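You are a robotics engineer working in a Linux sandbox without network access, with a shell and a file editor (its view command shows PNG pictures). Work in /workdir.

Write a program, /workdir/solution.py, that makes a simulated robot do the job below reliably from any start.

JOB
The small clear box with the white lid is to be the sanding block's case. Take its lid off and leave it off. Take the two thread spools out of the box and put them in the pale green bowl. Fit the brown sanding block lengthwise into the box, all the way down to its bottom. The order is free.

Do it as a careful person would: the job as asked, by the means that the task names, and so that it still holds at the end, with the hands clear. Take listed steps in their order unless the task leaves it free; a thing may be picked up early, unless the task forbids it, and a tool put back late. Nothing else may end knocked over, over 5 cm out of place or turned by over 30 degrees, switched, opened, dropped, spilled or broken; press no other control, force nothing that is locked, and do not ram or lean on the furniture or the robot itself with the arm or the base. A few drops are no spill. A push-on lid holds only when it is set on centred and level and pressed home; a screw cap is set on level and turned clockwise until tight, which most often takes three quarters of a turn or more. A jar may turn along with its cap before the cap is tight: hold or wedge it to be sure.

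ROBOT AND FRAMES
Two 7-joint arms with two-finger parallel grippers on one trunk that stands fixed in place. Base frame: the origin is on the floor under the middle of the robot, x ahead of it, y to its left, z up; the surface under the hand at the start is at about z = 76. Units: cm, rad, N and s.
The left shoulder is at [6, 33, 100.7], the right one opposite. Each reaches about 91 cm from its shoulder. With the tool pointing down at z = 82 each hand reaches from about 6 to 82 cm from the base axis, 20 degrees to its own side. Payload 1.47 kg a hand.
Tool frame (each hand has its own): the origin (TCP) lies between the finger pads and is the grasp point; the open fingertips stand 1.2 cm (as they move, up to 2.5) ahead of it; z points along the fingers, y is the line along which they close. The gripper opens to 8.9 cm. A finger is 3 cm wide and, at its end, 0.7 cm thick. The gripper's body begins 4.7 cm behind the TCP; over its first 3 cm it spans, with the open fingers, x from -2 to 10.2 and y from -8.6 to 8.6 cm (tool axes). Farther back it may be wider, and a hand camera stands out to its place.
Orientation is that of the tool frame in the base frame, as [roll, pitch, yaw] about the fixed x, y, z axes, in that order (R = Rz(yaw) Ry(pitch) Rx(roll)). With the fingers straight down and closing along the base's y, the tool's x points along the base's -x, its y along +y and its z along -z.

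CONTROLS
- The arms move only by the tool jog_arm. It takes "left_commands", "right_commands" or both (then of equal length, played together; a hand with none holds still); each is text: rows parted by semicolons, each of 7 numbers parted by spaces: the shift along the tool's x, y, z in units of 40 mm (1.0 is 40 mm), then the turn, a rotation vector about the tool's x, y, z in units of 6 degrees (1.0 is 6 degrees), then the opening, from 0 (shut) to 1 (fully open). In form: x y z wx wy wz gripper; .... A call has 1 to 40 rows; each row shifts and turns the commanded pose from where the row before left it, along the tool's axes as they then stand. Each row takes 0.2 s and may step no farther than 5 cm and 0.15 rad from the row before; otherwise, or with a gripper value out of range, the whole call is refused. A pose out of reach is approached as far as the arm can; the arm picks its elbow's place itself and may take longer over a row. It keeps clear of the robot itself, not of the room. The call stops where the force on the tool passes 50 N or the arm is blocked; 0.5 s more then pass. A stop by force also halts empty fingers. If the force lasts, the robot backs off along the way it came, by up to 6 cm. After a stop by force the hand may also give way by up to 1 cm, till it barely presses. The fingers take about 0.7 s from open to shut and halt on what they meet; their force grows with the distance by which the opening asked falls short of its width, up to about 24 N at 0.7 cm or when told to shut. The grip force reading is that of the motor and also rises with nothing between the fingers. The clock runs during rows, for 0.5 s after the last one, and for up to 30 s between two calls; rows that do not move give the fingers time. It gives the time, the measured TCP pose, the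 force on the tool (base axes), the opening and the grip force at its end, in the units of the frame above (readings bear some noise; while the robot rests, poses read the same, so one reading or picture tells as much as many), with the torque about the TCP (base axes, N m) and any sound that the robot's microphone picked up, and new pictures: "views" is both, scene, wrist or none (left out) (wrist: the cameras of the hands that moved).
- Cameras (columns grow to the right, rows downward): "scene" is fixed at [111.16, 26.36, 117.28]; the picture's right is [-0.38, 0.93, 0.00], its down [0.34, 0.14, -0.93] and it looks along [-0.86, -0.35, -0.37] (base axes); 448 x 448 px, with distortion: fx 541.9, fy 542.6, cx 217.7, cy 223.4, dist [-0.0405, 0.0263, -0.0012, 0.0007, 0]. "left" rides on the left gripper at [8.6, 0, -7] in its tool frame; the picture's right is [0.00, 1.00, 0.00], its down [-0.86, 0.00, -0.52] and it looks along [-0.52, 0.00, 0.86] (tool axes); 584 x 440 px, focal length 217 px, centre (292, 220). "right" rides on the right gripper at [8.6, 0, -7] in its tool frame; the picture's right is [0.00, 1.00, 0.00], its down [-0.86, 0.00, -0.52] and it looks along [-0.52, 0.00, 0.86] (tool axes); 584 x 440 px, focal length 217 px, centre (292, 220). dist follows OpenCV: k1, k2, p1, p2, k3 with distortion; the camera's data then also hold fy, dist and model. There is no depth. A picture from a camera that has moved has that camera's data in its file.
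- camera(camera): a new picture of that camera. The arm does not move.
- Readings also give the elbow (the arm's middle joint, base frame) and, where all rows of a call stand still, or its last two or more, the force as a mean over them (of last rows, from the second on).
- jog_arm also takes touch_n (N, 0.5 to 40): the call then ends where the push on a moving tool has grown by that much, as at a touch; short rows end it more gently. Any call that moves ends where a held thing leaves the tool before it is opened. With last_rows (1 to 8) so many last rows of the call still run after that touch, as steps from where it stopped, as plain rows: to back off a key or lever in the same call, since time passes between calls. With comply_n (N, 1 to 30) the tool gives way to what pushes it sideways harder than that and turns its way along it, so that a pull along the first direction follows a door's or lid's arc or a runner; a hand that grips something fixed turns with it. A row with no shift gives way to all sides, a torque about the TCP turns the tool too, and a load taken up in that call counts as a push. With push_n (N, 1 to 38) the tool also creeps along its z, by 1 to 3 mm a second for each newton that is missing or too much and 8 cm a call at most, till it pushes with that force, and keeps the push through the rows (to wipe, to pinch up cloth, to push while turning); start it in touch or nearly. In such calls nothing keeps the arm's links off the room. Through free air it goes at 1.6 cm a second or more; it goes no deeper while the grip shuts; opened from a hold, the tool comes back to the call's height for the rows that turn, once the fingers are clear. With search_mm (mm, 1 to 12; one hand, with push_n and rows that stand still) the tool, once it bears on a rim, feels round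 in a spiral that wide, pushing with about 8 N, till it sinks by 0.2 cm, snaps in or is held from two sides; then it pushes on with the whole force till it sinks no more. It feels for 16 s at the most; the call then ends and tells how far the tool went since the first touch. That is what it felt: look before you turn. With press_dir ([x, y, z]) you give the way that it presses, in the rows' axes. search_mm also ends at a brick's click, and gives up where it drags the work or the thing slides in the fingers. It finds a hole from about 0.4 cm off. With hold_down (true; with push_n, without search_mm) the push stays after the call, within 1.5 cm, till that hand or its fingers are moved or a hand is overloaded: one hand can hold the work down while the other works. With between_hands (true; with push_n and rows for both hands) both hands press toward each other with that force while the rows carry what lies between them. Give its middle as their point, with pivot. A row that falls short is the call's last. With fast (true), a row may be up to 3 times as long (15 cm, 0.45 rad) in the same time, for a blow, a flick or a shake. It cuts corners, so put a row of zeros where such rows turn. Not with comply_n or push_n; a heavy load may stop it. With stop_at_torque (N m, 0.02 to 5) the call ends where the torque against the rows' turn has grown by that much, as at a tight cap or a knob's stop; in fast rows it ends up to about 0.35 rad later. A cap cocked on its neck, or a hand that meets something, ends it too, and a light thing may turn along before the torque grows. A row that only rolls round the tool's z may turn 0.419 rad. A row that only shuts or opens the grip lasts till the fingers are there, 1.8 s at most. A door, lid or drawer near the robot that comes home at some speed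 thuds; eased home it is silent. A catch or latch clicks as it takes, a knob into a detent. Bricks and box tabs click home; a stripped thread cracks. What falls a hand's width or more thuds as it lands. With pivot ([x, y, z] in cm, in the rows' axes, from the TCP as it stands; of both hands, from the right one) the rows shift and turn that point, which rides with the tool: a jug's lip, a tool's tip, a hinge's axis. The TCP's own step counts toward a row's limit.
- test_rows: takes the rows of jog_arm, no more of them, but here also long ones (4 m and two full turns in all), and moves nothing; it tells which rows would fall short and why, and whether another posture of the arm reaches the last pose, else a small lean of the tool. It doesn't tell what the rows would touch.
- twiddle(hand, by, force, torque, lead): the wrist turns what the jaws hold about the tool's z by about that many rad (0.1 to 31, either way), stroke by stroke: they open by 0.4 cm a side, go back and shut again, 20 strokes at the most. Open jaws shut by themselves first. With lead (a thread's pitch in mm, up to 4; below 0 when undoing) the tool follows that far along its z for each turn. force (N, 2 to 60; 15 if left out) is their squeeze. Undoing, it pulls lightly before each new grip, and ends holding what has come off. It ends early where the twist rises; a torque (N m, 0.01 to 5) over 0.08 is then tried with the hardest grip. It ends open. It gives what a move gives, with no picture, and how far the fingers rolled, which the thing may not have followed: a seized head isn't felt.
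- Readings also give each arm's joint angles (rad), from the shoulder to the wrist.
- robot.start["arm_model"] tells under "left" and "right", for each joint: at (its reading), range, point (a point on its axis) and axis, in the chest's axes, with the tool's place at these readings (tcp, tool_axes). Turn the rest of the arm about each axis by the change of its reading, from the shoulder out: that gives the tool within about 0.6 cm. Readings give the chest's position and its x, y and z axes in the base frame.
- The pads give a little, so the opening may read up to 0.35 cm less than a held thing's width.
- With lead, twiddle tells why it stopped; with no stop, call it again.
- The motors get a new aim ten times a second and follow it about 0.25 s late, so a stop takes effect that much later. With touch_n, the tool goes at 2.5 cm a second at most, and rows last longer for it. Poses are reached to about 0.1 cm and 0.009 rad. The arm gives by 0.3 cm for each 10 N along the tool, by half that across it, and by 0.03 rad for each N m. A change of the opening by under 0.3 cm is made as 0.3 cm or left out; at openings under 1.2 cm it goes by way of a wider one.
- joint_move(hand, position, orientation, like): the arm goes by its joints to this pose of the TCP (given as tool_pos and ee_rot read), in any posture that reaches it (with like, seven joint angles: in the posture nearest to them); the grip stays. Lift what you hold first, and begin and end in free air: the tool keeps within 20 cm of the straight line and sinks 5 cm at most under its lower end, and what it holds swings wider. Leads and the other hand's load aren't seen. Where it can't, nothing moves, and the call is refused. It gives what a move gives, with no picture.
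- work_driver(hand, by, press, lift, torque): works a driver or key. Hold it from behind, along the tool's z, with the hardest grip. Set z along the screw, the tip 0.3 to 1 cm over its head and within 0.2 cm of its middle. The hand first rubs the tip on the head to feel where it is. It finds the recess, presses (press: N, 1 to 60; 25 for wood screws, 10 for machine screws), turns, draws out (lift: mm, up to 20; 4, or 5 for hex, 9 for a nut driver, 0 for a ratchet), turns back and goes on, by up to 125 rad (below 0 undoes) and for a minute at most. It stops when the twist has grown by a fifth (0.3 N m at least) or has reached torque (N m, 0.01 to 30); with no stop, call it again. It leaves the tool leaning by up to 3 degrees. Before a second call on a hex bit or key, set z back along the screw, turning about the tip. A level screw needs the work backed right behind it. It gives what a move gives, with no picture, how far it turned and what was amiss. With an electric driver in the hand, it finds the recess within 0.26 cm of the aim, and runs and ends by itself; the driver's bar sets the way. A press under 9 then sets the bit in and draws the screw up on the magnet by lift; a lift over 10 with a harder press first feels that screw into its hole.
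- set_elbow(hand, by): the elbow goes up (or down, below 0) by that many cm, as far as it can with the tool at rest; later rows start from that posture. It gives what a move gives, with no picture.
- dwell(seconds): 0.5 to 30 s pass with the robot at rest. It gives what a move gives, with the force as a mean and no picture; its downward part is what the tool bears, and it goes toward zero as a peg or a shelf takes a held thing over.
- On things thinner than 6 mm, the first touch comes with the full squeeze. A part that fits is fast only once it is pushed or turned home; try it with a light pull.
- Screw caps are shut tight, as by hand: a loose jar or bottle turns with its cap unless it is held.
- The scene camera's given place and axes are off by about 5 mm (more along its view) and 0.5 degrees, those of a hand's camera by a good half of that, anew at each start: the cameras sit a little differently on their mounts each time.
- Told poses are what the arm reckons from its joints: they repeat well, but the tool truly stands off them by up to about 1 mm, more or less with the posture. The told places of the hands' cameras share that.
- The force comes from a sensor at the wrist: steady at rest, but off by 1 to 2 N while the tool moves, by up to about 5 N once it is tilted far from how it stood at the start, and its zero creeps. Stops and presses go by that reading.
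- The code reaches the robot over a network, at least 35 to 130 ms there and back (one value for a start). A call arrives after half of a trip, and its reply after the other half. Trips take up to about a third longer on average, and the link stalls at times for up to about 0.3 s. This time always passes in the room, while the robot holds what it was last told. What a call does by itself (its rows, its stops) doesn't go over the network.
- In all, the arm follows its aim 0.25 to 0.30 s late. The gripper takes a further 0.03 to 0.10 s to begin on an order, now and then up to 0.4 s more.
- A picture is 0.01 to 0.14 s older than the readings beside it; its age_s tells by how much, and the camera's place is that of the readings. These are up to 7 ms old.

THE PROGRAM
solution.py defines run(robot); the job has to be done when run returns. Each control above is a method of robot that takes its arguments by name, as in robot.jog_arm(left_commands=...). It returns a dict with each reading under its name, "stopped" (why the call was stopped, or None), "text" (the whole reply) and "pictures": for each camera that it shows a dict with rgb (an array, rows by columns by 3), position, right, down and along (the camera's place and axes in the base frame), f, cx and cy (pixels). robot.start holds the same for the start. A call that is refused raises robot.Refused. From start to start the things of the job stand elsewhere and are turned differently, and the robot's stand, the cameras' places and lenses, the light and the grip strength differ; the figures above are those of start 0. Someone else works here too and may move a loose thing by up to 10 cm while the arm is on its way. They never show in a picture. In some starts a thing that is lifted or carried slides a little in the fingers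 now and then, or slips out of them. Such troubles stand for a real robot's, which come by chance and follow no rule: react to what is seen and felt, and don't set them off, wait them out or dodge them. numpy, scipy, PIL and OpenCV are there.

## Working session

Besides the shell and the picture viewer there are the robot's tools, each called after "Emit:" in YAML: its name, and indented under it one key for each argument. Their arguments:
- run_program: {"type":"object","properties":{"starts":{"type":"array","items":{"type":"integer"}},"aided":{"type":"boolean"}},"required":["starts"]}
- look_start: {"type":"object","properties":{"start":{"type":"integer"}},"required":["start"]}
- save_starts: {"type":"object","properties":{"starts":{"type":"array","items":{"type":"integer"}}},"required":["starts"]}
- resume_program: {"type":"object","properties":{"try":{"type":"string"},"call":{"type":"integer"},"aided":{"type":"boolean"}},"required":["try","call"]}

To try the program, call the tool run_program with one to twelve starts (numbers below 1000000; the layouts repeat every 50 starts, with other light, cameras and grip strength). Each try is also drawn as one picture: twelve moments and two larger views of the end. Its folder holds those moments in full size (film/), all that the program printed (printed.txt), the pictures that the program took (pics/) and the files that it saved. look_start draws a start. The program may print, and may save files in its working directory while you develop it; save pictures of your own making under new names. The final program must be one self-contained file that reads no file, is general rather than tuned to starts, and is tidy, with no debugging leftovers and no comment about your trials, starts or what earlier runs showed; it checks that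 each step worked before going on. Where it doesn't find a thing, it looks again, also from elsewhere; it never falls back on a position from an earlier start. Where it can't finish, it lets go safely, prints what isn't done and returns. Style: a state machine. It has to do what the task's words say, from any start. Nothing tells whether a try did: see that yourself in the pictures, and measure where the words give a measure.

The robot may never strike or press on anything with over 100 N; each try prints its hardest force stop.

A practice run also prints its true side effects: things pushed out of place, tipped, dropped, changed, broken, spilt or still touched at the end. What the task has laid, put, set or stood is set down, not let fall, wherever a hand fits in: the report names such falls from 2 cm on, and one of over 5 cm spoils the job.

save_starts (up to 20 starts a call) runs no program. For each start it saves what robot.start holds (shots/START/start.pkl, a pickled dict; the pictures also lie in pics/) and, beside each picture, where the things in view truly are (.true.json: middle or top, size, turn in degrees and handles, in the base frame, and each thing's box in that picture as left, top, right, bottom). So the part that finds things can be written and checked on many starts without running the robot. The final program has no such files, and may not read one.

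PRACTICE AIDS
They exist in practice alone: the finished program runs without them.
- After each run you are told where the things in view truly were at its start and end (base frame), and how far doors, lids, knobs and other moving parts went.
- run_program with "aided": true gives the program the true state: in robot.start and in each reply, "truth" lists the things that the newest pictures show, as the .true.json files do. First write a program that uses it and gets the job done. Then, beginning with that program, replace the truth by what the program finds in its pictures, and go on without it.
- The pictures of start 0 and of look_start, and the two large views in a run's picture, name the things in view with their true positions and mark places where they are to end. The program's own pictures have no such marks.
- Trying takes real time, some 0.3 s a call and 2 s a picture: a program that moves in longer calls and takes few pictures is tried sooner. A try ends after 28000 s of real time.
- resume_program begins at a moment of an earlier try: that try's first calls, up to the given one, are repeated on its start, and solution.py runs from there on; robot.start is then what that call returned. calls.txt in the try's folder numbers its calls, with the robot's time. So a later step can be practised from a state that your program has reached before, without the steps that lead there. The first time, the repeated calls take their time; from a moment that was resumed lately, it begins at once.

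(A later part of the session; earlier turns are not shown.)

```bash
cd /workdir && cat p5_job.py
```

```text
# ----------------------------------------------------------------------- state machine

class State(Enum):
    PREPARE = auto()
    SURVEY = auto()
    CALIBRATE = auto()
    CHECK_LID = auto()
    HOLD_BOX = auto()
    PULL_LID = auto()
    PICK_LID = auto()
    PARK_LID = auto()
    CHECK_SPOOLS = auto()
    PICK_SPOOL = auto()
    PUT_SPOOL = auto()
    CHECK_BLOCK = auto()
    PICK_BLOCK = auto()
    FIT_BLOCK = auto()
    SEAT_BLOCK = auto()
    SET_ASIDE = auto()
    DRAG_CLEAR = auto()
    RECOVER = auto()
    DONE = auto()


class Job:
    """Each state is the method of its name: it does one step and gives the next state."""
    MOST_SETBACKS = 14
    MOST_STEPS = 150
    GOALS = {State.CHECK_LID: 'the lid off the box',
             State.CHECK_SPOOLS: 'both spools in the bowl',
             State.CHECK_BLOCK: 'the block down in the box'}

    def __init__(self, robot):
        link = Link(robot)
        self.hands = {name: Hand(link, name) for name in SIDES}
        self.hand = self.hands['left']  # the hand at work
        self.things = {}                # the newest pose of each thing that has been seen
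        self.overview = None            # the newest view of the whole table
        self.target = None              # name of the thing in work
        self.grasp = None
        self.held = None                # pose of the held thing in the hand's frame
        self.sagging = False            # whether the held block has slid, its free end down
        self.low_end = 1
        self.pulled = False             # whether the lid has ever been pulled at
        self.lid_picks = 0
        self.dragged = None             # name of the thing dragged since the last grip
        self.seated = None              # whether the block was felt on the bottom, once pressed
        self.open_goals = set(self.GOALS)

    def run(self):
        state, setbacks = State.PREPARE, 0
        for _ in range(self.MOST_STEPS):
            try:
                state = self.step(state)
            except Setback as setback:
                print(f'{state.name}: {setback}')
                state, setbacks = self.remedy(state, setback), setbacks + 1
            if state is State.DONE or setbacks > self.MOST_SETBACKS:
                break
        self.finish()

    def step(self, state):
        return getattr(self, state.name.lower())()

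    def remedy(self, state, setback):
        """The state to go on with after a setback."""
        if isinstance(setback, Cramped):
            return State.DRAG_CLEAR
        if state in (State.PUT_SPOOL, State.FIT_BLOCK) and self.hand.held_width is not None:
            return State.SET_ASIDE
        return State.RECOVER

    def finish(self):
        for hand in self.hands_in_order():
            try:
                self.let_go(hand)
                hand.travel(hand.home)
            except Setback as setback:
                print(f'While clearing the hands: {setback}')
        left = [text for goal, text in self.GOALS.items() if goal in self.open_goals]
        print('Not done: ' + '; '.join(left) if left else 'Done: ' + '; '.join(self.GOALS.values()))

    # Helpers of the states.

    def hands_in_order(self):
        """The hands, the higher one first."""
        return sorted(self.hands.values(), key=lambda hand: -hand.pose.pos[2])

    def use(self, name):
        """Put a hand to work, with the other one out of its way."""
        for hand in self.hands.values():
            if hand.name != name and hand.pose.apart(hand.home) > 2:
                hand.travel(hand.home)
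        self.hand = self.hands[name]
        return self.hand

    def let_go(self, hand):
        """Set down what a hand holds and bring the hand up into free air."""
        level = hand.pose.lean > 60 and hand.pose.pos[2] < TABLE + 8
        if hand.held_width is not None and not level:
            hand.go(hand.pose.at_height(TABLE + 2), step=0.3, touch=3)
        if hand.opening == 0:
            hand.release()
        if level:
            hand.go(hand.pose.shifted(Pose.at(0, 0, 0, hand.pose.yaw).world([-6, 0, 1])), step=1)
        if hand.pose.pos[2] < TRAVEL_HEIGHT:
            hand.go(hand.pose.at_height(TRAVEL_HEIGHT), step=1.5)

    def look(self):
        """A view of the hand at work, without the thing that it holds."""
        view = self.hand.look()
        if self.hand.held_width is not None:
            if self.target == 'block' and self.grasp.direct:
                seen = find_held_block(view, self.held)
                if seen is None:
                    self.sagging = True
                    raise Setback('the block has slid in the fingers')
                self.held = seen
            margin = 1.08 if self.target == 'block' else 1.3
            view.hide((view.hand * self.held).world(margin * hull(self.target)))
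        return view

    def view_of(self, place, aside=0.0, height=20.0):
        """Look down on a place with the hand at work, or else with the other one."""
        names = sorted(SIDES, key=lambda name: name != self.hand.name)
        for back, name in product((11, 17, 23, 32), names):
            pose = Pose.at(place.pos[0] - back, place.pos[1] + aside, TABLE + height, lean=back + 11)
            if spare_reach(name, pose) > 1:
                self.use(name).travel(pose)
                return self.look()
        raise Setback('a place is too far away to look at')

    def update(self, name, view):
        """Note where a view shows a thing. Tell whether it does."""
        seen = locate(view, name, self.things.get(name))
        if seen is not None:
            self.things[name] = seen
            if name == 'lid' and self.lid_is_on():
                self.things.update(lid=seen.levelled(LID_ON_BOX), box=seen.levelled(TABLE))
        return seen is not None

    def find(self, name):
        """Find a thing near its last place, looking from several sides. Give that view."""
        blocked = self.hand.held_width is not None and self.target == 'block'
        for aside, height in ((16, 20), (-16, 20)) if blocked else ((0, 20), (7, 28), (-7, 28)):
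            view = self.view_of(self.things[name], aside, height)
            if self.update(name, view):
                return view
        del self.things[name]
        raise Setback(f'the {label(name)} is not where it was')

    def stays(self, name):
        """Look whether a thing is still in its place, and note where it is."""
        hand, pose, before = self.hand, self.hand.pose, self.things[name]
        if not self.update(name, self.look()):
            self.find(name)
            self.use(hand.name).travel(pose)
        return self.things[name].is_near(before)

    def review_box(self):
        """Look at the box, which slides at a light touch."""
        self.update('box', self.view_of(self.things['box']))

    def check_box(self, view):
        """Make sure of the box's place, unless the block covers it. Give a view of it."""
        block = self.things['block']
        covered = block.apart(self.things['box']) < 9 and block.pos[2] > TABLE + 4
        return view if self.update('box', view) or covered else self.find('box')

    def lid_is_on(self):
        lid = self.things['lid']
        return not self.pulled or lid.is_near(lid.levelled(LID_ON_BOX), 0.5, 4)

    def in_bowl(self, name):
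        return name in self.things and self.things[name].apart(self.things['bowl']) < 4.4

    def spools_outside(self):
        return [name for name in THREADS if name in self.things and not self.in_bowl(name)]

    def awkwardness(self, name):
        """Sorts the spools: one that can be grasped, stands and has room comes first."""
        room, _ = plan_drag(self.things, name, self.overview)
        return not spool_grasps(self.things, name), -min(room, 0.5), self.things[name].lean

    def approach(self, grasp):
        """Bring the open fingers round the target. Tell whether they are, or None if it moved."""
        name, hand = self.target, self.use(grasp.hand)
        on_thing = self.things[name].inverse() * grasp.pose
        hand.opening = grasp.opening
        hand.travel(hover_over(grasp.pose), height=hover_over(grasp.pose).pos[2] + 2.5)
        if not self.stays(name):
            return None
        goal = self.things[name] * on_thing
        hand.go(hover_over(goal))
        early = hand.lower(goal, beyond=grasp.feel, up=goal.turn[:, 2])
        there = early is None or early < 0.6 + grasp.feel
        if there:
            seen = None if grasp.feel else locate(self.look(), name, self.things[name])
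            if seen is None or seen.apart(self.things[name]) < 1.5:
                self.held = (goal if grasp.feel else hand.pose).inverse() * self.things[name]
                return True
        hand.go(hover_over(goal), step=1.5)
        return None if there or not self.stays(name) else False

    def pick(self, plan):
        """Take the target and lift it, following it if it moves while the hand comes near."""
        blocked = []
        for _ in range(6):
            grasp = next((grasp for grasp in plan(self.things, self.target)
                          if not any(grasp.pose.is_near(pose, 1.5, 20) for pose in blocked)), None)
            if grasp is None or len(blocked) > 2:
                break
            there = self.approach(grasp)
            if there:
                self.hand.grip(*grasp.widths)
                self.grasp, self.dragged, self.sagging = grasp, None, False
                if self.target in THREADS:
                    self.hand.go(hover_over(self.hand.pose), step=1.5)
                self.lift()
                return
            if there is False:
                blocked.append(grasp.pose)
                self.review_box()
        raise Cramped(f'the fingers do not get round the {label(self.target)}')

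    def lift(self, over=1.5, step=1.5):
        """Raise the held thing over the height of the box."""
        rise = TABLE + BOX_HEIGHT + over - underside(self.target, self.hand.pose * self.held)
        self.hand.go(self.hand.pose.raised(max(1.0, rise)), step)

    def take_up_again(self):
        """Find the target where it was left. Give the state that goes on with it."""
        self.let_go(self.hand)
        self.find(self.target)
        if self.target in THREADS:
            return State.CHECK_SPOOLS
        return State.CHECK_LID if self.target == 'lid' else State.CHECK_BLOCK

    def point_at(self, spot):
        """Bring shut fingers over a spot. Give the hand, and its pose when they are on the spot."""
        poses = [tips_at(Pose(spot, self.things['box'].yaw, lean), 0) for lean in (0, 15, 30)]
        choice = easiest(sorted(SIDES, key=lambda name: name != self.hand.name), poses)
        if choice is None:
            raise Setback(f'no hand reaches the {label(self.target)}')
        hand, pose = self.use(choice[0]), choice[1]
        hand.open(0.0)
        hand.travel(pose.raised(7), height=pose.pos[2] + 7)
        return hand, pose

    def press(self, end, force):
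        """Press on one end of the block in the box. Give that end's height over the bottom."""
        spot = self.things['box'].world([3.2 * end, 0, BOTTOM - TABLE + 2 * BLOCK_HALF[2]])
        hand, pose = self.point_at(spot)
        hand.go(pose.raised(2), step=0.4, touch=4)
        if not hand.go(pose.raised(-1.2), step=0.12, touch=force):
            raise Setback('the fingers do not feel the block in the box')
        height = hand.pose.world(hand_points(0.0))[:, 2].min() - spot[2]
        hand.go(pose.raised(7), step=1.5)
        return height

    # The states.

    def prepare(self):
        """Turn the cameras outward, away from the robot."""
        for hand in self.hands.values():
            hand.go(hand.home)
        return State.SURVEY

    def survey(self):
        """Find the box, the bowl and the block from high up."""
        places = (('left', 41, 6), ('left', 52, 18), ('right', 46, -12), ('left', 32, 25))
        for index, (name, x, y) in enumerate(places):
            hand = self.use(name)
            hand.opening = WIDE_OPEN
            hand.travel(Pose.at(x, y, TABLE + 34, lean=30))
            view = self.look()
            self.overview = self.overview if index else view
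            for thing in ('bowl', 'block', 'box' if self.pulled else 'lid'):
                self.update(thing, view)
            missing = [thing for thing in ('box', 'bowl', 'block') if thing not in self.things]
            if not missing:
                calibrated = all(hand.sight for hand in self.hands.values())
                return State.CHECK_LID if calibrated else State.CALIBRATE
        raise Setback('not found: ' + ', '.join(missing))

    def calibrate(self):
        """Learn how each camera sits and sees colours, from the open fingers against the table."""
        for hand in self.hands.values():
            for back, out in ((3, 38), (0, 31), (6, 45)):
                x, y = self.things['box'].pos[0] - back, out * SIDES[hand.name]
                hand.travel(Pose.at(min(x, 66), y, TABLE + 16, lean=28))
                view = hand.look()
                error = find_camera_error(view)
                if error is not None:
                    break
            hand.sight = Sight(np.zeros(3) if error is None else error, view.table_colour,
                               self.overview.table_edge)
        return State.CHECK_LID

    def check_lid(self):
        """See whether the lid is on the box, lies in the way or is clear of it."""
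        self.open_goals.add(State.CHECK_LID)
        self.target = 'lid'
        view = self.view_of(self.things['box']) if self.pulled else self.find('lid')
        if self.update('lid', view):
            if self.lid_is_on():
                return State.HOLD_BOX
            rim = self.things['box'].local(self.things['lid'].world(hull('lid')))
            propped = TABLE + rim[:, 2].max() > LID_ON_TABLE + 1.5
            if outline_distance(rim[:, :2], BOX_RIM).min() < 4 and (propped or self.lid_picks < 2):
                return State.PICK_LID
        view = self.check_box(view)
        for name in THREADS:
            if not self.in_bowl(name) and not self.update(name, view):
                self.things.pop(name, None)
        self.open_goals.remove(State.CHECK_LID)
        return State.CHECK_SPOOLS

    def hold_box(self):
        """The left hand takes the box's near end under the lid, while the right one watches."""
        left, right = self.hands['left'], self.use('right')
        hold = Pose.at(-5.9, 0, 2.6, lean=68)

        def box_stays():
            before = self.things['box']
            if not self.update('lid', right.look()):
                raise Setback('the box is not where it was')
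            return self.things['box'].is_near(before)

        right.travel(self.things['box'] * Pose.at(-2.5, -4.2, 22))
        box_stays()
        if not self.lid_is_on():
            return State.PICK_LID
        left.opening = WIDE_OPEN
        for _ in range(4):
            left.travel(self.things['box'] * hold.shifted([-7, 0, 7]))
            if box_stays():
                left.go(self.things['box'] * hold.shifted([-5.5, 0, 0.6]), step=0.5, touch=5)
                if box_stays():
                    break
        else:
            raise Setback('the box does not stay in its place')
        left.go(self.things['box'] * hold.shifted([-4, 0, 0]), step=0.5, touch=4)
        left.go(self.things['box'] * hold, step=0.5, touch=4)
        left.grip(7.2, 8.4)
        if not box_stays():
            raise Setback('the box is not well between the fingers')
        return State.PULL_LID

    def pull_lid(self):
        """Pinch the raised rim of the lid and pull the lid up off the held box."""
        left, right = self.hands['left'], self.hands['right']
        box_width = left.held_width
        grasp = lid_pinch(self.things['lid'], side=-1)
        right.opening = grasp.opening
        right.go(grasp.pose.raised(2.5), step=2)
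        early = right.lower(grasp.pose, beyond=grasp.feel)
        if early is None or early > 1.2:
            raise Setback('the fingers do not come down on the lid')
        right.grip(*grasp.widths)
        self.pulled = True
        self.held = grasp.pose.inverse() * self.things['lid']
        right.go(right.pose.raised(1.5), step=0.15)
        self.lift(over=3, step=0.7)
        if abs(left.gap - box_width) > 0.4:
            raise Setback('the box came up with its lid')
        return State.PARK_LID

    def pick_lid(self):
        """Take up a loose lid."""
        self.lid_picks += 1
        self.pick(lid_grasps)
        self.lift(over=3)
        return State.PARK_LID

    def park_lid(self):
        hand = self.hand
        wish = self.things['box'].shifted([0, -19, 0])

        def goal(spot):
            lid = replace(spot.at_height(LID_ON_TABLE), yaw=self.held.yaw)
            return lid * self.held.inverse()

        spot = free_spot(self.things, 'lid', self.overview, (10, 7),
                         lambda spot: wish.apart(spot) + strain(hand.name, goal(spot)))
        hand.go(goal(spot).at_height(hand.pose.pos[2]), step=2.5)
        height = hand.lower(goal(spot), beyond=2.0)
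        self.things['lid'] = spot.at_height(LID_ON_TABLE)
        if height is None or height > 3:
            raise Setback('the lid does not meet the table')
        hand.release(0.2)
        self.let_go(hand)
        self.let_go(self.hands['left'])
        self.use('left')
        return State.CHECK_LID

    def check_spools(self):
        """See which spools are in the bowl, and search for any whose place is not known."""
        self.open_goals.add(State.CHECK_SPOOLS)
        lost = [name for name in THREADS if name not in self.spools_outside()]
        for name in lost:
            self.things.pop(name, None)
        view = self.find('bowl')
        bowl, box = self.things['bowl'], self.things['box']
        places = [(bowl, 8), (box, 0), (bowl, -8), (box, 12), (box, -12),
                  *((Pose.at(x, y, TABLE), 0) for y in (15, 45, -15, -45) for x in (45, 72))]
        while (lost := [name for name in lost if not self.update(name, view)]) and places:
            view = self.view_of(*places.pop(0))
        if self.spools_outside():
            self.target = min(self.spools_outside(), key=self.awkwardness)
            return State.PICK_SPOOL
        if not lost:
            self.open_goals.remove(State.CHECK_SPOOLS)
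        return State.CHECK_BLOCK

    def pick_spool(self):
        self.pick(spool_grasps)
        return State.PUT_SPOOL if self.grasp.direct else State.SET_ASIDE

    def put_spool(self):
        hand, name = self.hand, self.target
        other = THREADS[1 - THREADS.index(name)]
        height = hand.pose.pos[2]
        for allowed in (1.0, 1.0, 1.8, 1.8, 3.0):
            goal = plan_put(self.things, name, self.grasp, self.held)
            if goal is None:
                break
            hand.go(goal.at_height(height))
            before = self.things['bowl']
            if self.stays('bowl'):
                goal = goal.shifted(self.things['bowl'].pos - before.pos)
                hand.go(goal.at_height(height))
                early = hand.lower(goal, beyond=1.4)
                if early is not None and early < allowed:
                    self.things[name] = hand.pose * self.held
                    hand.release(0.9)
                    self.let_go(hand)
                    return State.CHECK_SPOOLS
                hand.go(hand.pose.at_height(height), step=1.5)
            self.update(other, self.find('bowl'))
            self.use(hand.name)
        return State.SET_ASIDE

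    def check_block(self):
        self.open_goals.add(State.CHECK_BLOCK)
        view = self.find('block')
        block = self.things['block']
        if block.apart(self.things['box']) < 12:
            self.check_box(view)
        inside = self.things['box'].inverse() * block
        in_line = (np.abs(inside.pos[:2]) < [3, 1.5]).all() and abs(inside.turn[1, 1]) > 0.96
        on_edge = (container(self.things, 'block') and abs(inside.turn[0, 0]) > 0.96
                   and not in_line and underside('block', block) < BOTTOM + 0.5)
        if on_edge and self.dragged == 'block' and not block_grasps(self.things, 'block'):
            print('The block rests on a long edge on the bottom of the box.')
        elif not in_line or self.seated is False:
            self.target, self.seated = 'block', None
            return State.PICK_BLOCK
        elif not self.seated:
            return State.SEAT_BLOCK
        self.open_goals.remove(State.CHECK_BLOCK)
        return State.DONE

    def pick_block(self):
        self.pick(block_grasps)
        self.held = held_block(self.hand.pose, self.hand.pose * self.held)
        return State.FIT_BLOCK if self.grasp.direct else State.SET_ASIDE

    def fit_block(self):
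        """Lower the block's free end to the bottom of the box and let the other end follow."""
        hand = self.hand

        def hover():
            entry = plan_entry(self.things['box'], self.held)
            hand.go(entry.over)
            return entry

        doubted = None
        for _ in range(6):
            self.look()
            entry = plan_entry(self.things['box'], self.held)
            if entry.short > 2.5 or spare_reach(hand.name, entry.over) < -1:
                break
            beside = [entry.over.shifted(y * self.things['box'].turn[:, 1]) for y in (9, -9)]
            hand.go(min(beside, key=lambda pose: (spare_reach(hand.name, pose) < 0,
                                                  pose.apart(hand.pose))))
            if not self.stays('box'):
                continue
            hover()
            box = self.things['box']
            seen = locate(self.look(), 'box', box) or doubted
            if not (seen and seen.is_near(box)):
                doubted = box
                continue
            entry = hover()
            if hand.go(entry.over.at_height(entry.hand.pos[2] + 0.8), step=0.4, touch=4):
                hand.go(entry.over, step=1)
                continue
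            hand.go(entry.hand.raised(0.8), step=0.3, touch=4)
            hand.lower(entry.hand, beyond=entry.spare)
            self.things['block'], self.low_end = hand.pose * self.held, entry.way
            hand.release()
            self.let_go(hand)
            return State.CHECK_BLOCK
        return State.SET_ASIDE

    def seat_block(self):
        """Press both ends of the block down, and feel by their heights that it is on the bottom."""
        self.seated = False
        for force in (18, 25):
            heights = {end: self.press(end, push)
                       for end, push in ((self.low_end, 8), (-self.low_end, force))}
            self.low_end = min(heights, key=heights.get)
            if self.press(self.low_end, force - 10) < 0.8 and max(heights.values()) < 1.7:
                self.seated = True
                return State.CHECK_LID
        raise Setback('the block does not go down to the bottom')

    def set_aside(self):
        """Set the held thing down where it can be taken anew, if possible by either hand."""
        hand, name = self.hand, self.target
        headroom = 8.5 if self.sagging else 2.0
        self.lift(over=headroom)
        start = hand.pose
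        tilt = Pose.at(0, 0, 0, side=-SIDES[hand.name] * self.grasp.roll) * self.grasp.rest

        def goal(spot):
            return standing_on(spot.pos, name, tilt, self.held)

        def cost(spot):
            pose = goal(spot)
            room = clearance(self.things, pose.world(hand_points(self.grasp.opening)), name)
            strains = [min(strain(other, spot.raised(5)), 2) for other in SIDES]
            return (start.apart(spot) + crowding(room) + 20 * sum(strains)
                    + strain(hand.name, pose.raised(BOX_HEIGHT + headroom)))

        half = (6.5, 5.5) if name == 'block' else (3.5, 3.5)
        pose = goal(free_spot(self.things, name, self.overview, half, cost))
        hand.go(pose.raised(BOX_HEIGHT + headroom))
        if self.sagging:
            hand.go(pose.raised(2.5), step=0.3, touch=10)  # the table tilts it back
        if hand.lower(pose, beyond=1.5) is None:
            raise Setback(f'the {label(name)} does not meet the table')
        self.things[name] = hand.pose * self.held
        hand.release(1.3)
        hand.go(hand.pose.backed(3), step=0.6)
        return self.take_up_again()

    def drag_clear(self):
        """Draw the target away from its neighbours, with the fingertips on its top."""
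        name = self.dragged = self.target
        _, shift = plan_drag(self.things, name, self.overview)
        hand, pose = self.point_at(summit(name, self.things[name]) + 0.1 * shift)
        if hand.lower(pose, beyond=3) is None:
            raise Setback(f'the fingers do not feel the {label(name)}')
        hand.jog([[0] * 6] * 3 + hand.rows(hand.pose.shifted(shift), step=0.3), push_n=4)
        self.things[name] = self.things[name].shifted(shift)
        hand.go(hand.pose.raised(6.5), step=1)
        self.review_box()
        return self.take_up_again()

    def recover(self):
        for hand in self.hands_in_order():
            self.let_go(hand)
        return State.SURVEY


def run(robot):
    Job(robot).run()
```

```bash
cd /workdir && cat p1_geom.py p4_plan.py
```

```text
"""Make the clear box the sanding block's case.

A state machine pulls the lid off the box and lays it aside, puts the two thread spools
in the bowl and fits the block into the box. Things are found by fitting their outlines
to the pictures of the hand cameras. Lengths are in cm, angles in degrees, forces in N.
"""
import math
from dataclasses import dataclass, replace
from enum import Enum, auto
from functools import cached_property, lru_cache
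from itertools import product

import cv2
import numpy as np
from scipy.spatial.transform import Rotation

# The things. An outline is a rounded rectangle: half length, half width, corner radius.
TABLE = 76.0
BOTTOM = TABLE + 0.4
BOX_RIM = (8.1, 4.5, 2.9)
BOX_MOUTH = (6.95, 3.75, 2.3)
BOX_FOOT = (6.2, 3.4, 2.2)
BOX_HEIGHT = 6.1
LID_RIM = (8.4, 4.9, 3.1)
LID_ON_BOX = TABLE + 6.8
LID_ON_TABLE = TABLE + 2.7
BOWL_RADIUS = 5.9
BOWL_FOOT = 3.3
BOWL_HEIGHT = 5.1
BLOCK_HALF = np.array([5.5, 3.1, 1.5])
SPOOL_RADIUS = 1.4
SPOOL_HALF = 2.15
THREAD_RADIUS = 1.25
THREADS = ('yellow', 'green')
FLANGES = {'yellow': 'brown', 'green': 'white'}

# The robot. A hand's frame has x toward its camera and z from the fingers to the wrist.
SIDES = {'left': 1, 'right': -1}
TOOL_AXES = np.diag([1.0, -1.0, -1.0])
WIDE_OPEN = 8.88
FINGER_HALF = 1.5
TRAVEL_HEIGHT = TABLE + 13.0


class Setback(Exception):
    """A step did not have the effect that it should have."""


class Cramped(Setback):
    """The fingers have no room round a thing."""


# ---------------------------------------------------------------------------- geometry

def wrap(angle, period=360.0):
    return (angle + period / 2) % period - period / 2


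@dataclass(frozen=True, eq=False)
class Pose:
    """A place with a turn about the vertical, a rise of the x axis and a sideways roll."""
    pos: np.ndarray
    yaw: float = 0.0
    lean: float = 0.0
    side: float = 0.0

    @staticmethod
    def at(x, y, z, yaw=0.0, lean=0.0, side=0.0):
        return Pose(np.array([x, y, z], float), yaw, lean, side)

    @staticmethod
    def of(pos, turn):
        yaw = math.degrees(math.atan2(-turn[0, 1], turn[1, 1]))
        tilt = Pose.at(0, 0, 0, -yaw).turn @ turn
        lean, side = np.degrees(np.arctan2([-tilt[0, 2], tilt[2, 1]], [tilt[0, 0], tilt[1, 1]]))
        return Pose(np.array(pos, float), yaw, lean, side)

    @cached_property
    def turn(self):
        (cy, sy), (cs, ss), (cl, sl) = [(math.cos(a), math.sin(a)) for a in
                                        map(math.radians, (self.yaw, self.side, self.lean))]
        return (np.array([[cy, -sy, 0], [sy, cy, 0], [0, 0, 1]])
                @ np.array([[cl, 0, -sl], [-ss * sl, cs, -ss * cl], [cs * sl, ss, cs * cl]]))

    def world(self, points):
        return np.asarray(points) @ self.turn.T + self.pos

    def local(self, points):
        return (np.asarray(points) - self.pos) @ self.turn

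    def __mul__(self, other):
        return Pose.of(self.world(other.pos), self.turn @ other.turn)

    def inverse(self):
        return Pose.of(self.local([0, 0, 0]), self.turn.T)

    def shifted(self, shift):
        return replace(self, pos=self.pos + shift)

    def raised(self, height):
        return self.shifted([0, 0, height])

    def backed(self, distance):
        """Moved along its own z, as a hand is that draws back."""
        return self.shifted(distance * self.turn[:, 2])

    def at_height(self, z):
        return self.raised(z - self.pos[2])

    def levelled(self, z):
        return Pose(self.pos, self.yaw).at_height(z)

    @property
    def tilt(self):
        return math.degrees(math.acos(np.clip(self.turn[2, 2], -1, 1)))

    def apart(self, other):
        """Distance over the table."""
        return math.hypot(*(self.pos - other.pos)[:2])

    def is_near(self, other, distance=1.0, angle=9.0):
        between = Rotation.from_matrix(self.turn.T @ other.turn).magnitude()
        return np.linalg.norm(self.pos - other.pos) < distance and math.degrees(between) < angle


def outline_distance(xy, outline):
    """Distance of points from an outline, negative inside it."""
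    length, width, radius = outline
    q = np.abs(xy) - [length - radius, width - radius]
    return np.linalg.norm(np.maximum(q, 0), axis=-1) + np.minimum(q.max(axis=-1), 0) - radius


def fingertip(gap):
    """How far the fingertips stand ahead of the grasp point."""
    return float(np.interp(gap, [0, 1.3, 2.7, 4.5, 6.2, 7.1, 8.0, WIDE_OPEN],
                           [2.45, 2.53, 2.51, 2.35, 2.06, 1.87, 1.58, 1.21]))


@lru_cache(maxsize=None)
def hand_points(gap):
    """Points on the fingers, the palm and the camera of a hand, in the hand's frame."""
    heights = np.arange(0, 8.1, 0.5)
    thickness = np.interp(heights, [0, 1.8, 3.8, 6, 8], [0.7, 1.3, 1.5, 3.3, 4.2])
    fingers = [(x, sign * (gap / 2 + part * t), h - fingertip(gap))
               for h, t in zip(heights, thickness)
               for x, sign, part in product((-FINGER_HALF, 0, FINGER_HALF), (-1, 1), (0, 0.5, 1))]
    palm = [*product((-2, 2), range(-4, 5, 2), [4.7]),
            *product((-4, 4), range(-6, 7, 2), (8, 11)),
            *product([-6], (-2, 0, 2), (11, 14, 17))]
    camera = [*product((7, 10.2), (-1.5, 1.5), [5.5])]
    return np.array(fingers + palm + camera)


def spare_reach(name, pose):
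    """How much farther the arm could stretch at this pose of its hand."""
    offset = pose.pos - [6.0, 33.0 * SIDES[name], 100.7]
    if abs(wrap(pose.yaw - math.degrees(math.atan2(offset[1], offset[0])))) > 135:
        return -math.inf
    wrist = offset @ pose.turn + [0, 0, 24.7]
    return 63.5 - math.hypot(math.hypot(wrist[0], wrist[1]) - 7.6, wrist[2])


def heading(name, pose):
    """Direction from an arm's shoulder to a pose."""
    return math.degrees(math.atan2(pose.pos[1] - 33.0 * SIDES[name], pose.pos[0] - 6.0))


# ---------------------------------------------------------------------------- planning

MORE_LEAN = (0, 8, 16)  # added leans that let a hand reach farther
TIPPING_ROLL = 40       # a block on its edge tips flat when it is let go at this roll


@dataclass(frozen=True)
class Grasp:
    pose: Pose
    rest: Pose           # the hand's tilt with which the thing can be set down on the table
    widths: tuple        # the least and the most gap of fingers that hold the thing well
    opening: float
    cost: float
    feel: float = 0.0    # how much higher or lower than the pose the fingers may come to rest
    roll: float = 0.0    # by how much the thing is to be tipped over as it is set down
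    hand: str = ''
    direct: bool = True  # whether the same hand can take the thing on to its goal


def clearance(things, points, but=None, within=None):
    """Least distance of the points from the known things, negative inside of them.

    The box and the bowl count as solid, except for the one that the points are to be within.
    """
    least = math.inf
    for name, pose in things.items():
        if name == but:
            continue
        local = pose.local(points)
        xy, z = local[:, :2], local[:, 2]
        if name == 'box':
            depth = BOX_HEIGHT - z
            inner = -outline_distance(xy, BOX_MOUTH) - 0.08 * depth.clip(0)
            outer = outline_distance(xy, BOX_RIM) + 0.15 * (depth - 0.5).clip(0)
            gaps = [inner if name == within else outer, -depth]
        elif name == 'bowl':
            outer = np.hypot(*xy.T) - np.interp(z, [0, BOWL_HEIGHT], [BOWL_FOOT, BOWL_RADIUS])
            gaps = [(-outer if name == within else outer) - 0.2, z - BOWL_HEIGHT]
        elif name == 'lid':
            gaps = [outline_distance(xy, LID_RIM), z]
        elif name == 'block':
            gaps = (np.abs(local) - BLOCK_HALF).T
        else:
            gaps = [np.hypot(*xy.T) - SPOOL_RADIUS, np.abs(z) - SPOOL_HALF]
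        least = min(least, np.max(gaps, axis=0).min())
    return least


def container(things, name):
    """The box if a thing is in it or over it, else None."""
    place = things['box'].local(things[name].pos)
    return 'box' if outline_distance(place[:2], BOX_MOUTH) < 0 else None


def tips_at(tips, width):
    """The hand's pose that has the fingertips, this far apart, at the given pose."""
    return tips.backed(fingertip(width))


def strain(name, pose):
    """A cost that grows as the arm nears the end of its reach."""
    spare = spare_reach(name, pose)
    return math.inf if spare < 0 else 0.5 * max(0.0, 3 - spare)


def easiest(names, poses):
    """The hand and the pose that are reached best, with a liking for the earlier ones."""
    options = list(product(names, poses))
    costs = [strain(*option) + 0.2 * rank for rank, option in enumerate(options)]
    return options[int(np.argmin(costs))] if min(costs) < math.inf else None


def crowding(room):
    """A cost for having little room, or less than none."""
    return 4 * max(0.0, 1 - room) + 25 * max(0.0, -room)


def hover_over(pose):
    """From where a hand comes down to a pose, along its fingers."""
    return pose.backed(max(4.0, TABLE + 10.5 - pose.pos[2]) / pose.turn[2, 2])


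def ranked(things, name, options, onward):
    """The grasps that have room, by each hand, the best first. Onward is the cost of going on."""
    grasps, within = [], container(things, name)
    for option in options:
        pose = replace(option.pose, yaw=wrap(option.pose.yaw))
        hands = [hand for hand in SIDES if strain(hand, pose) < math.inf]
        points = pose.world(hand_points(option.opening))
        if not hands or pose.tilt > 55 or points[:, 2].min() < TABLE + 0.2:
            continue
        room = clearance(things, points, name, within)
        cost = option.cost + crowding(room) + (pose.yaw / 90) ** 2
        for hand in hands:
            if room > -0.4 and spare_reach(hand, hover_over(pose)) > -1:
                further = onward(hand, pose)
                grasps.append(replace(option, pose=pose, hand=hand, direct=further < math.inf,
                                      cost=cost + strain(hand, pose) + min(further, 15)))
    return sorted(grasps, key=lambda grasp: grasp.cost)


def label(name):
    return f'{name} spool' if name in THREADS else name


def hull(name):
    return HULLS['spool' if name in THREADS else name]


def underside(name, pose):
    """The height of a thing's lowest point."""
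    return pose.world(hull(name))[:, 2].min()


def summit(name, pose):
    """The middle of a thing's highest part."""
    points = pose.world(hull(name))
    return np.average(points, axis=0, weights=ramp(points[:, 2] - points[:, 2].max(), -1, 0))


def standing_on(spot, name, tilt, held):
    """The pose of a hand, of a given tilt, that has its held thing stand on a spot."""
    thing = tilt * held
    return tilt.shifted(np.subtract(spot, [*thing.pos[:2], underside(name, thing)]))


def lid_pinch(lid, side):
    """A grasp of the raised rim on one of the lid's long sides.

    The hand is rolled outward, so that the inner finger stays down in the recess as it shuts.
    """
    tips = Pose.at(-2.5, side * (LID_RIM[1] - 0.7), -0.6, side=-side * 8)
    return Grasp(tips_at(lid * tips, 3.0), tips, (0.15, 1.85), opening=3.0, cost=0.0, feel=1.0)


def lid_grasps(things, name):
    """Pinches of a loose lid, with a liking for its higher side."""
    pinches = [lid_pinch(things[name] * Pose.at(0, 0, 0, turn), side)
               for turn, side in product((0, 180), (-1, 1))]
    options = [replace(pinch, cost=TABLE - pinch.pose.pos[2]) for pinch in pinches]
    return ranked(things, name, options, lambda hand, _: 5 * (hand == 'left'))


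def spool_grasps(things, name):
    spool = things[name]
    options = []

    def offer(tips, width, play, cost):
        rest = Pose(tips.pos, lean=tips.lean)
        widths = (2 * THREAD_RADIUS, width + 0.8)
        options.append(Grasp(tips_at(tips, width), rest, widths, round(width + play, 1), cost))

    if spool.lean == 0:
        for turn, lean, side, off in product(range(-90, 91, 15), (0, 10, 20, -15), (0, -12, 12),
                                             (0, -0.7, 0.7)):
            pads = Pose(spool.pos, things['box'].yaw + turn, lean, side).raised(SPOOL_HALF)
            offer(pads * Pose.at(off, 0, -SPOOL_HALF), 2 * SPOOL_RADIUS, 1.3,
                  abs(lean) / 20 + abs(side) / 4 + 4 * abs(off))
    else:
        tilts = product(range(0, 360, 30), (0, 20, 40, -20), (0, -10, 10, -20, 20))
        for (turn, lean, side), off, play in product(tilts, (0, -0.9, 0.9), (1.6, 0.9)):
            if turn % 180 == 0 and off == 0:
                continue  # a finger would stick between the flanges
            pads = Pose(spool.pos, spool.yaw + turn) * Pose.at(off, 0, 0, 0, lean, side)
            width = np.ptp(spool.world(hull(name)) @ Pose(spool.pos, pads.yaw).turn[:, 1])
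            dip = np.abs(pads.turn[2, :2]) @ [FINGER_HALF, (width + play) / 2 + 0.7]
            offer(pads.backed((dip + 0.3 - SPOOL_RADIUS) / pads.turn[2, 2]), width, play,
                  (lean / 20) ** 2 + abs(side) / 4 + 2 * abs(off) + 4 * bool(turn % 90) - 3 * play)

    def onward(hand, pose):
        bowl, held = things['bowl'].at_height(BOTTOM), pose.inverse() * spool
        tilts = {more: Pose(bowl.pos, heading(hand, bowl), pose.lean + more) for more in MORE_LEAN}
        return min(strain(hand, standing_on(bowl.pos, name, tilt, held)) + more / 10
                   for more, tilt in tilts.items())

    return ranked(things, name, options, onward)


def plan_put(things, name, grasp, held):
    """The hand's pose that sets a held spool in the bowl, with room for the other one, or None."""
    bowl = things['bowl'].at_height(BOTTOM)
    others = {other: things[other] for other in THREADS if other in things and other != name}
    ahead = heading(grasp.hand, bowl)
    best, least = None, math.inf
    for way, radius, turn, more in product(range(-180, 180, 30), (1.7, 2.1),
                                           range(-90, 91, 30), MORE_LEAN):
        spot = Pose(bowl.pos, ahead + way).world([-radius, 0, 0])
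        pose = standing_on(spot, name, Pose(spot, wrap(ahead + turn), grasp.rest.lean + more), held)
        cost = strain(grasp.hand, pose) + more / 10 + abs(turn) / 60 + abs(way) / 360 + 4 * radius
        if cost < least:
            fingers = pose.world(hand_points(grasp.opening))
            cost += (crowding(clearance(things, fingers, name, 'bowl'))
                     + crowding(clearance(others, (pose * held).world(hull(name) * [1, 1, 0.4]))))
        if cost < least:
            best, least = pose, cost
    return best


def block_grasps(things, name):
    block = things[name]
    on_edge = abs(block.turn[2, 1]) > abs(block.turn[2, 2])
    roll = math.copysign(90, -block.turn[2, 1]) if on_edge else 0
    frame = block * Pose.at(0, 0, 0, side=roll)
    _, half_width, half_height = BLOCK_HALF[[0, 2, 1]] if on_edge else BLOCK_HALF
    width = 2 * half_width
    options = []
    for turn, along, lean, side, play in product((0, 180), (-3.7, 0, 3.7), range(-30, 46, 15),
                                                 (0, -10, 10, -20, 20), (1.6, 0.9)):
        dip = (FINGER_HALF * abs(math.sin(math.radians(lean)))
               + (width + play) / 2 * abs(math.sin(math.radians(side))))
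        depth = min(1.9, 2.55 - dip)
        if depth > 0.9:
            tips = Pose.at(along, 0, half_height - depth, 0, lean, side)
            pose = frame * Pose.at(0, 0, 0, turn) * tips_at(tips, width)
            cost = abs(side) / 3 + (lean / 45) ** 2 + abs(along) / 4 - 2 * play
            options.append(Grasp(pose, tips, (width - 0.7, width + 0.7), width + play, cost,
                                 roll=TIPPING_ROLL * on_edge))

    def onward(hand, pose):
        held = held_block(pose, block)
        if abs(held.turn[2, 1]) > 0.1 or abs(held.local([0, 0, -fingertip(width)])[0]) < 2:
            return math.inf
        entry = plan_entry(things['box'], held)
        return strain(hand, entry.over) + 2 * entry.short + (entry.hand.lean / 30) ** 2

    return ranked(things, name, options, onward)


def held_block(hand, block):
    """The block's pose in a hand's frame, its x axis toward the camera's side."""
    held = hand.inverse() * block
    return held if abs(held.yaw) < 90 else held * Pose.at(0, 0, 0, 180)


@dataclass(frozen=True)
class Entry:
    hand: Pose    # where the hand lets go
    way: int      # toward which end of the box the block slopes down
    short: float  # how far the block's low end then is over the bottom
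    spare: float  # how much deeper the fingers may go before they wedge in the box

    @property
    def over(self):
        """Where the hand holds the block over the rim."""
        back = Pose.at(0, 0, 0, self.hand.yaw).world([-0.5 * self.way, 0, 0])
        return self.hand.shifted(back).raised(BOX_HEIGHT + 1 - self.short)


def plan_entry(box, held):
    """Slope the block so that its free end is on the bottom and the fingers over the rim."""
    reach = fingertip(2 * BLOCK_HALF[1])
    tips = held.local([[-FINGER_HALF, 0, -reach], [FINGER_HALF, 0, -reach]])
    way = -1 if tips[:, 0].mean() > 0 else 1
    corner = BLOCK_HALF * [way, 0, -1]
    for slope in range(24, 37):
        block = Pose.at(0, 0, 0, box.yaw, -way * slope)
        foot = 5.7 - 2 * BLOCK_HALF[2] * math.sin(math.radians(slope))
        block = block.shifted(box.world([way * foot, 0, BOTTOM - TABLE]) - block.world(corner))
        spare = block.world(tips)[:, 2].min() - (TABLE + BOX_HEIGHT)
        if spare > 0.25:
            break
    short = max(0.0, -spare)
    return Entry((block * held.inverse()).raised(short), way, short, spare + short)


def plan_drag(things, name, overview):
    """The most room that a short shift can give a thing, and that shift."""
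    within = container(things, name)
    points = things[name].world(hull(name))

    def room(shift):
        to_edge = points[:, 0].min() + shift[0] - overview.table_edge + 3
        return min(clearance(things, points + shift, name, within), to_edge)

    shift = max((Pose.at(0, 0, 0, way).world([2.5 if within else 4, 0, 0])
                 for way in range(0, 360, 20)), key=room)
    across = things[name].turn[:, 1]
    if name == 'block' and within and 0.4 < abs(across[2]) < 0.95:  # it leans: draw it upright
        shift = across * [1, 1, 0] * math.copysign(2 * BLOCK_HALF[1], -across[2])
    return room(shift), shift


def free_spot(things, name, overview, half, cost):
    """The place of least cost where the table is bare for a thing of this half size."""
    patch = np.array(list(product(*(np.linspace(-h, h, int(2 * h) + 1) for h in half), [0])))
    spots = [Pose.at(x, y, TABLE) for x, y in product(range(36, 76, 2), range(-56, 48, 2))]
    for spot in sorted((spot for spot in spots if overview.is_bare(spot.world(patch))), key=cost):
        room = min(clearance(things, spot.raised(z).world(patch), name) for z in (1, 4.8))
        if room > 1 and cost(spot) < math.inf:
            return spot
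    raise Setback(f'there is no free place for the {label(name)}')
```

```bash
cd /workdir && cat runs/043_start119/printed.txt; sed -n 28,70p runs/043_start119/calls.txt | cut -c1-200; cat dev.py dev_drop.py dev_resume.py
```

```text
PARK_LID: the right hand lost what it held
Done: the lid off the box; both spools in the bowl; the block down in the box
28 59.3 s jog_arm
29 61.9 s jog_arm
30 63.1 s jog_arm
31 65.5 s jog_arm
32 66.8 s jog_arm
33 68.3 s jog_arm
34 69.3 s jog_arm
35 70.8 s jog_arm
36 72.8 s jog_arm
37 74.8 s jog_arm
38 77.7 s jog_arm
39 79.9 s jog_arm
40 80.0 s camera
41 83.1 s jog_arm
42 83.1 s camera
43 88.5 s jog_arm
44 91.7 s jog_arm
45 93.6 s jog_arm
46 93.7 s camera
47 94.8 s jog_arm
48 94.8 s camera
49 96.5 s jog_arm
50 99.3 s jog_arm
51 103.0 s jog_arm
52 104.6 s jog_arm
53 106.5 s jog_arm
54 107.5 s jog_arm
55 109.4 s jog_arm
56 113.5 s jog_arm
57 118.4 s jog_arm
58 119.6 s jog_arm
59 121.7 s jog_arm
60 123.7 s jog_arm
61 128.8 s jog_arm
62 128.9 s camera
63 133.1 s jog_arm
64 133.2 s camera
65 137.6 s jog_arm
66 138.6 s jog_arm
67 138.7 s camera
68 139.8 s jog_arm
69 142.2 s jog_arm
70 144.5 s jog_arm


# ======================= development only
import pickle, time, traceback
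np.set_printoptions(precision=2, suppress=True, linewidth=200)
DEV = dict(state='', n=0, log=[], truth=None)
NAMES = {'notions box': 'box', 'lid': 'lid', 'bead bowl': 'bowl', 'sanding block': 'block', 'thread spool': 'spool'}
def _things(t): return (t['things'] if isinstance(t, dict) else t) or []
def _look(self):
    r = self.link.robot.camera(camera=self.name)
    picture = r['pictures'][self.name]
    truth = [o for o in _things(r.get('truth')) if o['name'] in NAMES]
    p = self.pose
    rec = dict(picture={k: v for k, v in picture.items() if k != 'rgb'}, png=cv2.imencode('.png', picture['rgb'])[1], truth=truth, hand=self.name, pose=[*p.pos, p.yaw, p.lean, p.side], gap=self.gap, state=DEV['state'], held=self.held_width, clock=self.link.readings['clock'],
               things={k: [*v.pos, v.yaw, v.lean, v.side] for k, v in DEV['job'].things.items()})
    pickle.dump(rec, open('look%03d.pkl' % DEV['n'], 'wb')); DEV['n'] += 1
    view = View(picture, self.pose, self.gap, self.sight)
    view.truth = truth
    return view
Hand.look = _look
def fmt(p): return 'None' if p is None else '%.1f %.1f %.1f y%.0f l%.0f s%.0f' % (*p.pos, p.yaw, p.lean, p.side)
_locate = locate
def locate(view, name, before):
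    p = _locate(view, name, before)
    T = [o for o in view.truth if NAMES[o['name']] == ('spool' if name in THREADS else name)]
    t = min(T, key=lambda o: (p or before or Pose(view.eye)).apart(Pose.at(*o['centre']))) if T else None
    e = p.apart(Pose.at(*t['centre'])) if p and t else 0
    line = 'see n%d %s %s: %s | %s' % (DEV['n']-1, DEV['state'], name, fmt(p), t and (t['centre'], t['yaw'], t['tilt']))
    note(' ', line)
    if e > (1.8 if DEV['state'] == 'SURVEY' else 0.8) or (p is None and before is not None and view.hand.pos[2] > 84 and DEV['state'] != 'SURVEY'): DEV['bangs'] = DEV.get('bangs', 0) + 1; DEV['bangs'] < 7 and print('!', line)
    elif p and before and p.apart(before) > 2 and DEV['state'][:4] in ('PICK', 'PUT_', 'FIT_', 'HOLD'): print('moved %.1f' % p.apart(before), line)
    return p
_held = find_held_block
def find_held_block(view, held):
    p = _held(view, held); note('  held', fmt(held), '->', fmt(p))
    if p is None or not p.is_near(held, 0.7, 6): print('held n%d' % (DEV['n']-1), fmt(held), '->', fmt(p))
    return p
_cam = find_camera_error
def find_camera_error(view):
    e = _cam(view); note('  cam', e, view.table_colour, DEV['job'].overview.table_edge)
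    if e is None: print('cam None')
    return e
_press = Job.press
def _pressed(self, end, force):
    h = _press(self, end, force); DEV['log'].append(round(float(h), 2)); return h
Job.press = _pressed
Job.MOST_SETBACKS = 7
_step = Job.step
def _stepped(self, state):
    DEV['state'], DEV['job'] = state.name, self
    g = self.grasp
    note('%s %.0fs n%d' % (state.name, self.hand.link.readings['clock'], DEV['n']), *( [g.hand, g.pose.pos, round(g.pose.yaw), round(g.pose.lean), round(g.pose.side), g.opening, round(g.cost, 1)] if state.name in ('PUT_SPOOL', 'FIT_BLOCK', 'SET_ASIDE') else []))
    if state.name == 'SET_ASIDE': print('aside', self.target, 'direct' if g.direct else 'planned')
    try: return _step(self, state)
    except Setback: print('n%d ' % DEV['n'], end=''); raise
Job.step = _stepped
def note(*a):
    with open('trace.txt', 'a') as f: print(*a, file=f)
_jog = Link.jog
def _jogged(self, **a):
    s = _jog(self, **a)
    h = 'left' if 'left_commands' in a else 'right'
    L = self.readings; p = DEV['job'].hands[h].pose
    extra = {k: str(v)[:70] for k, v in L.items() if not k.startswith(('left_', 'right_', 'chest', 'left joints', 'right joints', 'stopped in')) and k not in ('text', 'pictures', 'truth', 'clock', 'arm_model') and v}
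    note('   %6.1f %s' % (L['clock'], h[0]), p.pos, '%.0f %.0f %.0f' % (p.yaw, p.lean, p.side), 'F', L[h+'_ft_force'], 'gap', L[h+'_finger_gap'], a.get('touch_n', ''), extra or '')
    return s
Link.jog = _jogged
_run = run
def run(robot):
    t0 = time.process_time()
    _run(robot)
    print('looks', DEV['n'], 'cpu %.0f' % (time.process_time()-t0), 'press', DEV['log'])

# forced drops, to practise the recoveries
import random, zlib
_go = Hand.go
_run2 = run
def run(robot):
    DEV['rng'] = random.Random(zlib.crc32(robot.start['pictures']['scene']['rgb'].tobytes()))
    DEV['drops'] = dict(DROPS)
    _run2(robot)
def _dropping(self, goal, step=3.5, touch=None):
    st, job, rng = DEV['state'], DEV['job'], DEV['rng']
    if DEV['drops'].get(st) and self.held_width is not None and self.pose.apart(goal) > 4:
        if st == 'FIT_BLOCK' and abs(job.things['box'].local(goal.pos)[1]) > 3 and rng.random() < .7: return _go(self, goal, step, touch)
        DEV['drops'][st] -= 1
        t = rng.uniform(0, 1) if st != 'PARK_LID' else rng.choice([0, rng.uniform(0, .12), rng.uniform(0, .4)])
        if st == 'PUT_SPOOL' and rng.random() < .4: t = 0
        p = self.pose
        _go(self, Pose(p.pos + t*(goal.pos-p.pos), p.yaw + t*(goal.yaw-p.yaw), p.lean + t*(goal.lean-p.lean), p.side + t*(goal.side-p.side)), step)
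        self.release(1.2); self.jog([[0]*6]*6); self.open(0.0)
        raise Setback('forced drop %.2f' % t)
    return _go(self, goal, step, touch)
Hand.go = _dropping
Job.MOST_SETBACKS = 11
DROPS = dict(FIT_BLOCK=2)

_init = Job.__init__
def _init2(self, robot):
    _init(self, robot); self.pulled = True
    for h in self.hands.values(): h.wound = 0
Job.__init__ = _init2
Job.MOST_SETBACKS = 4
```

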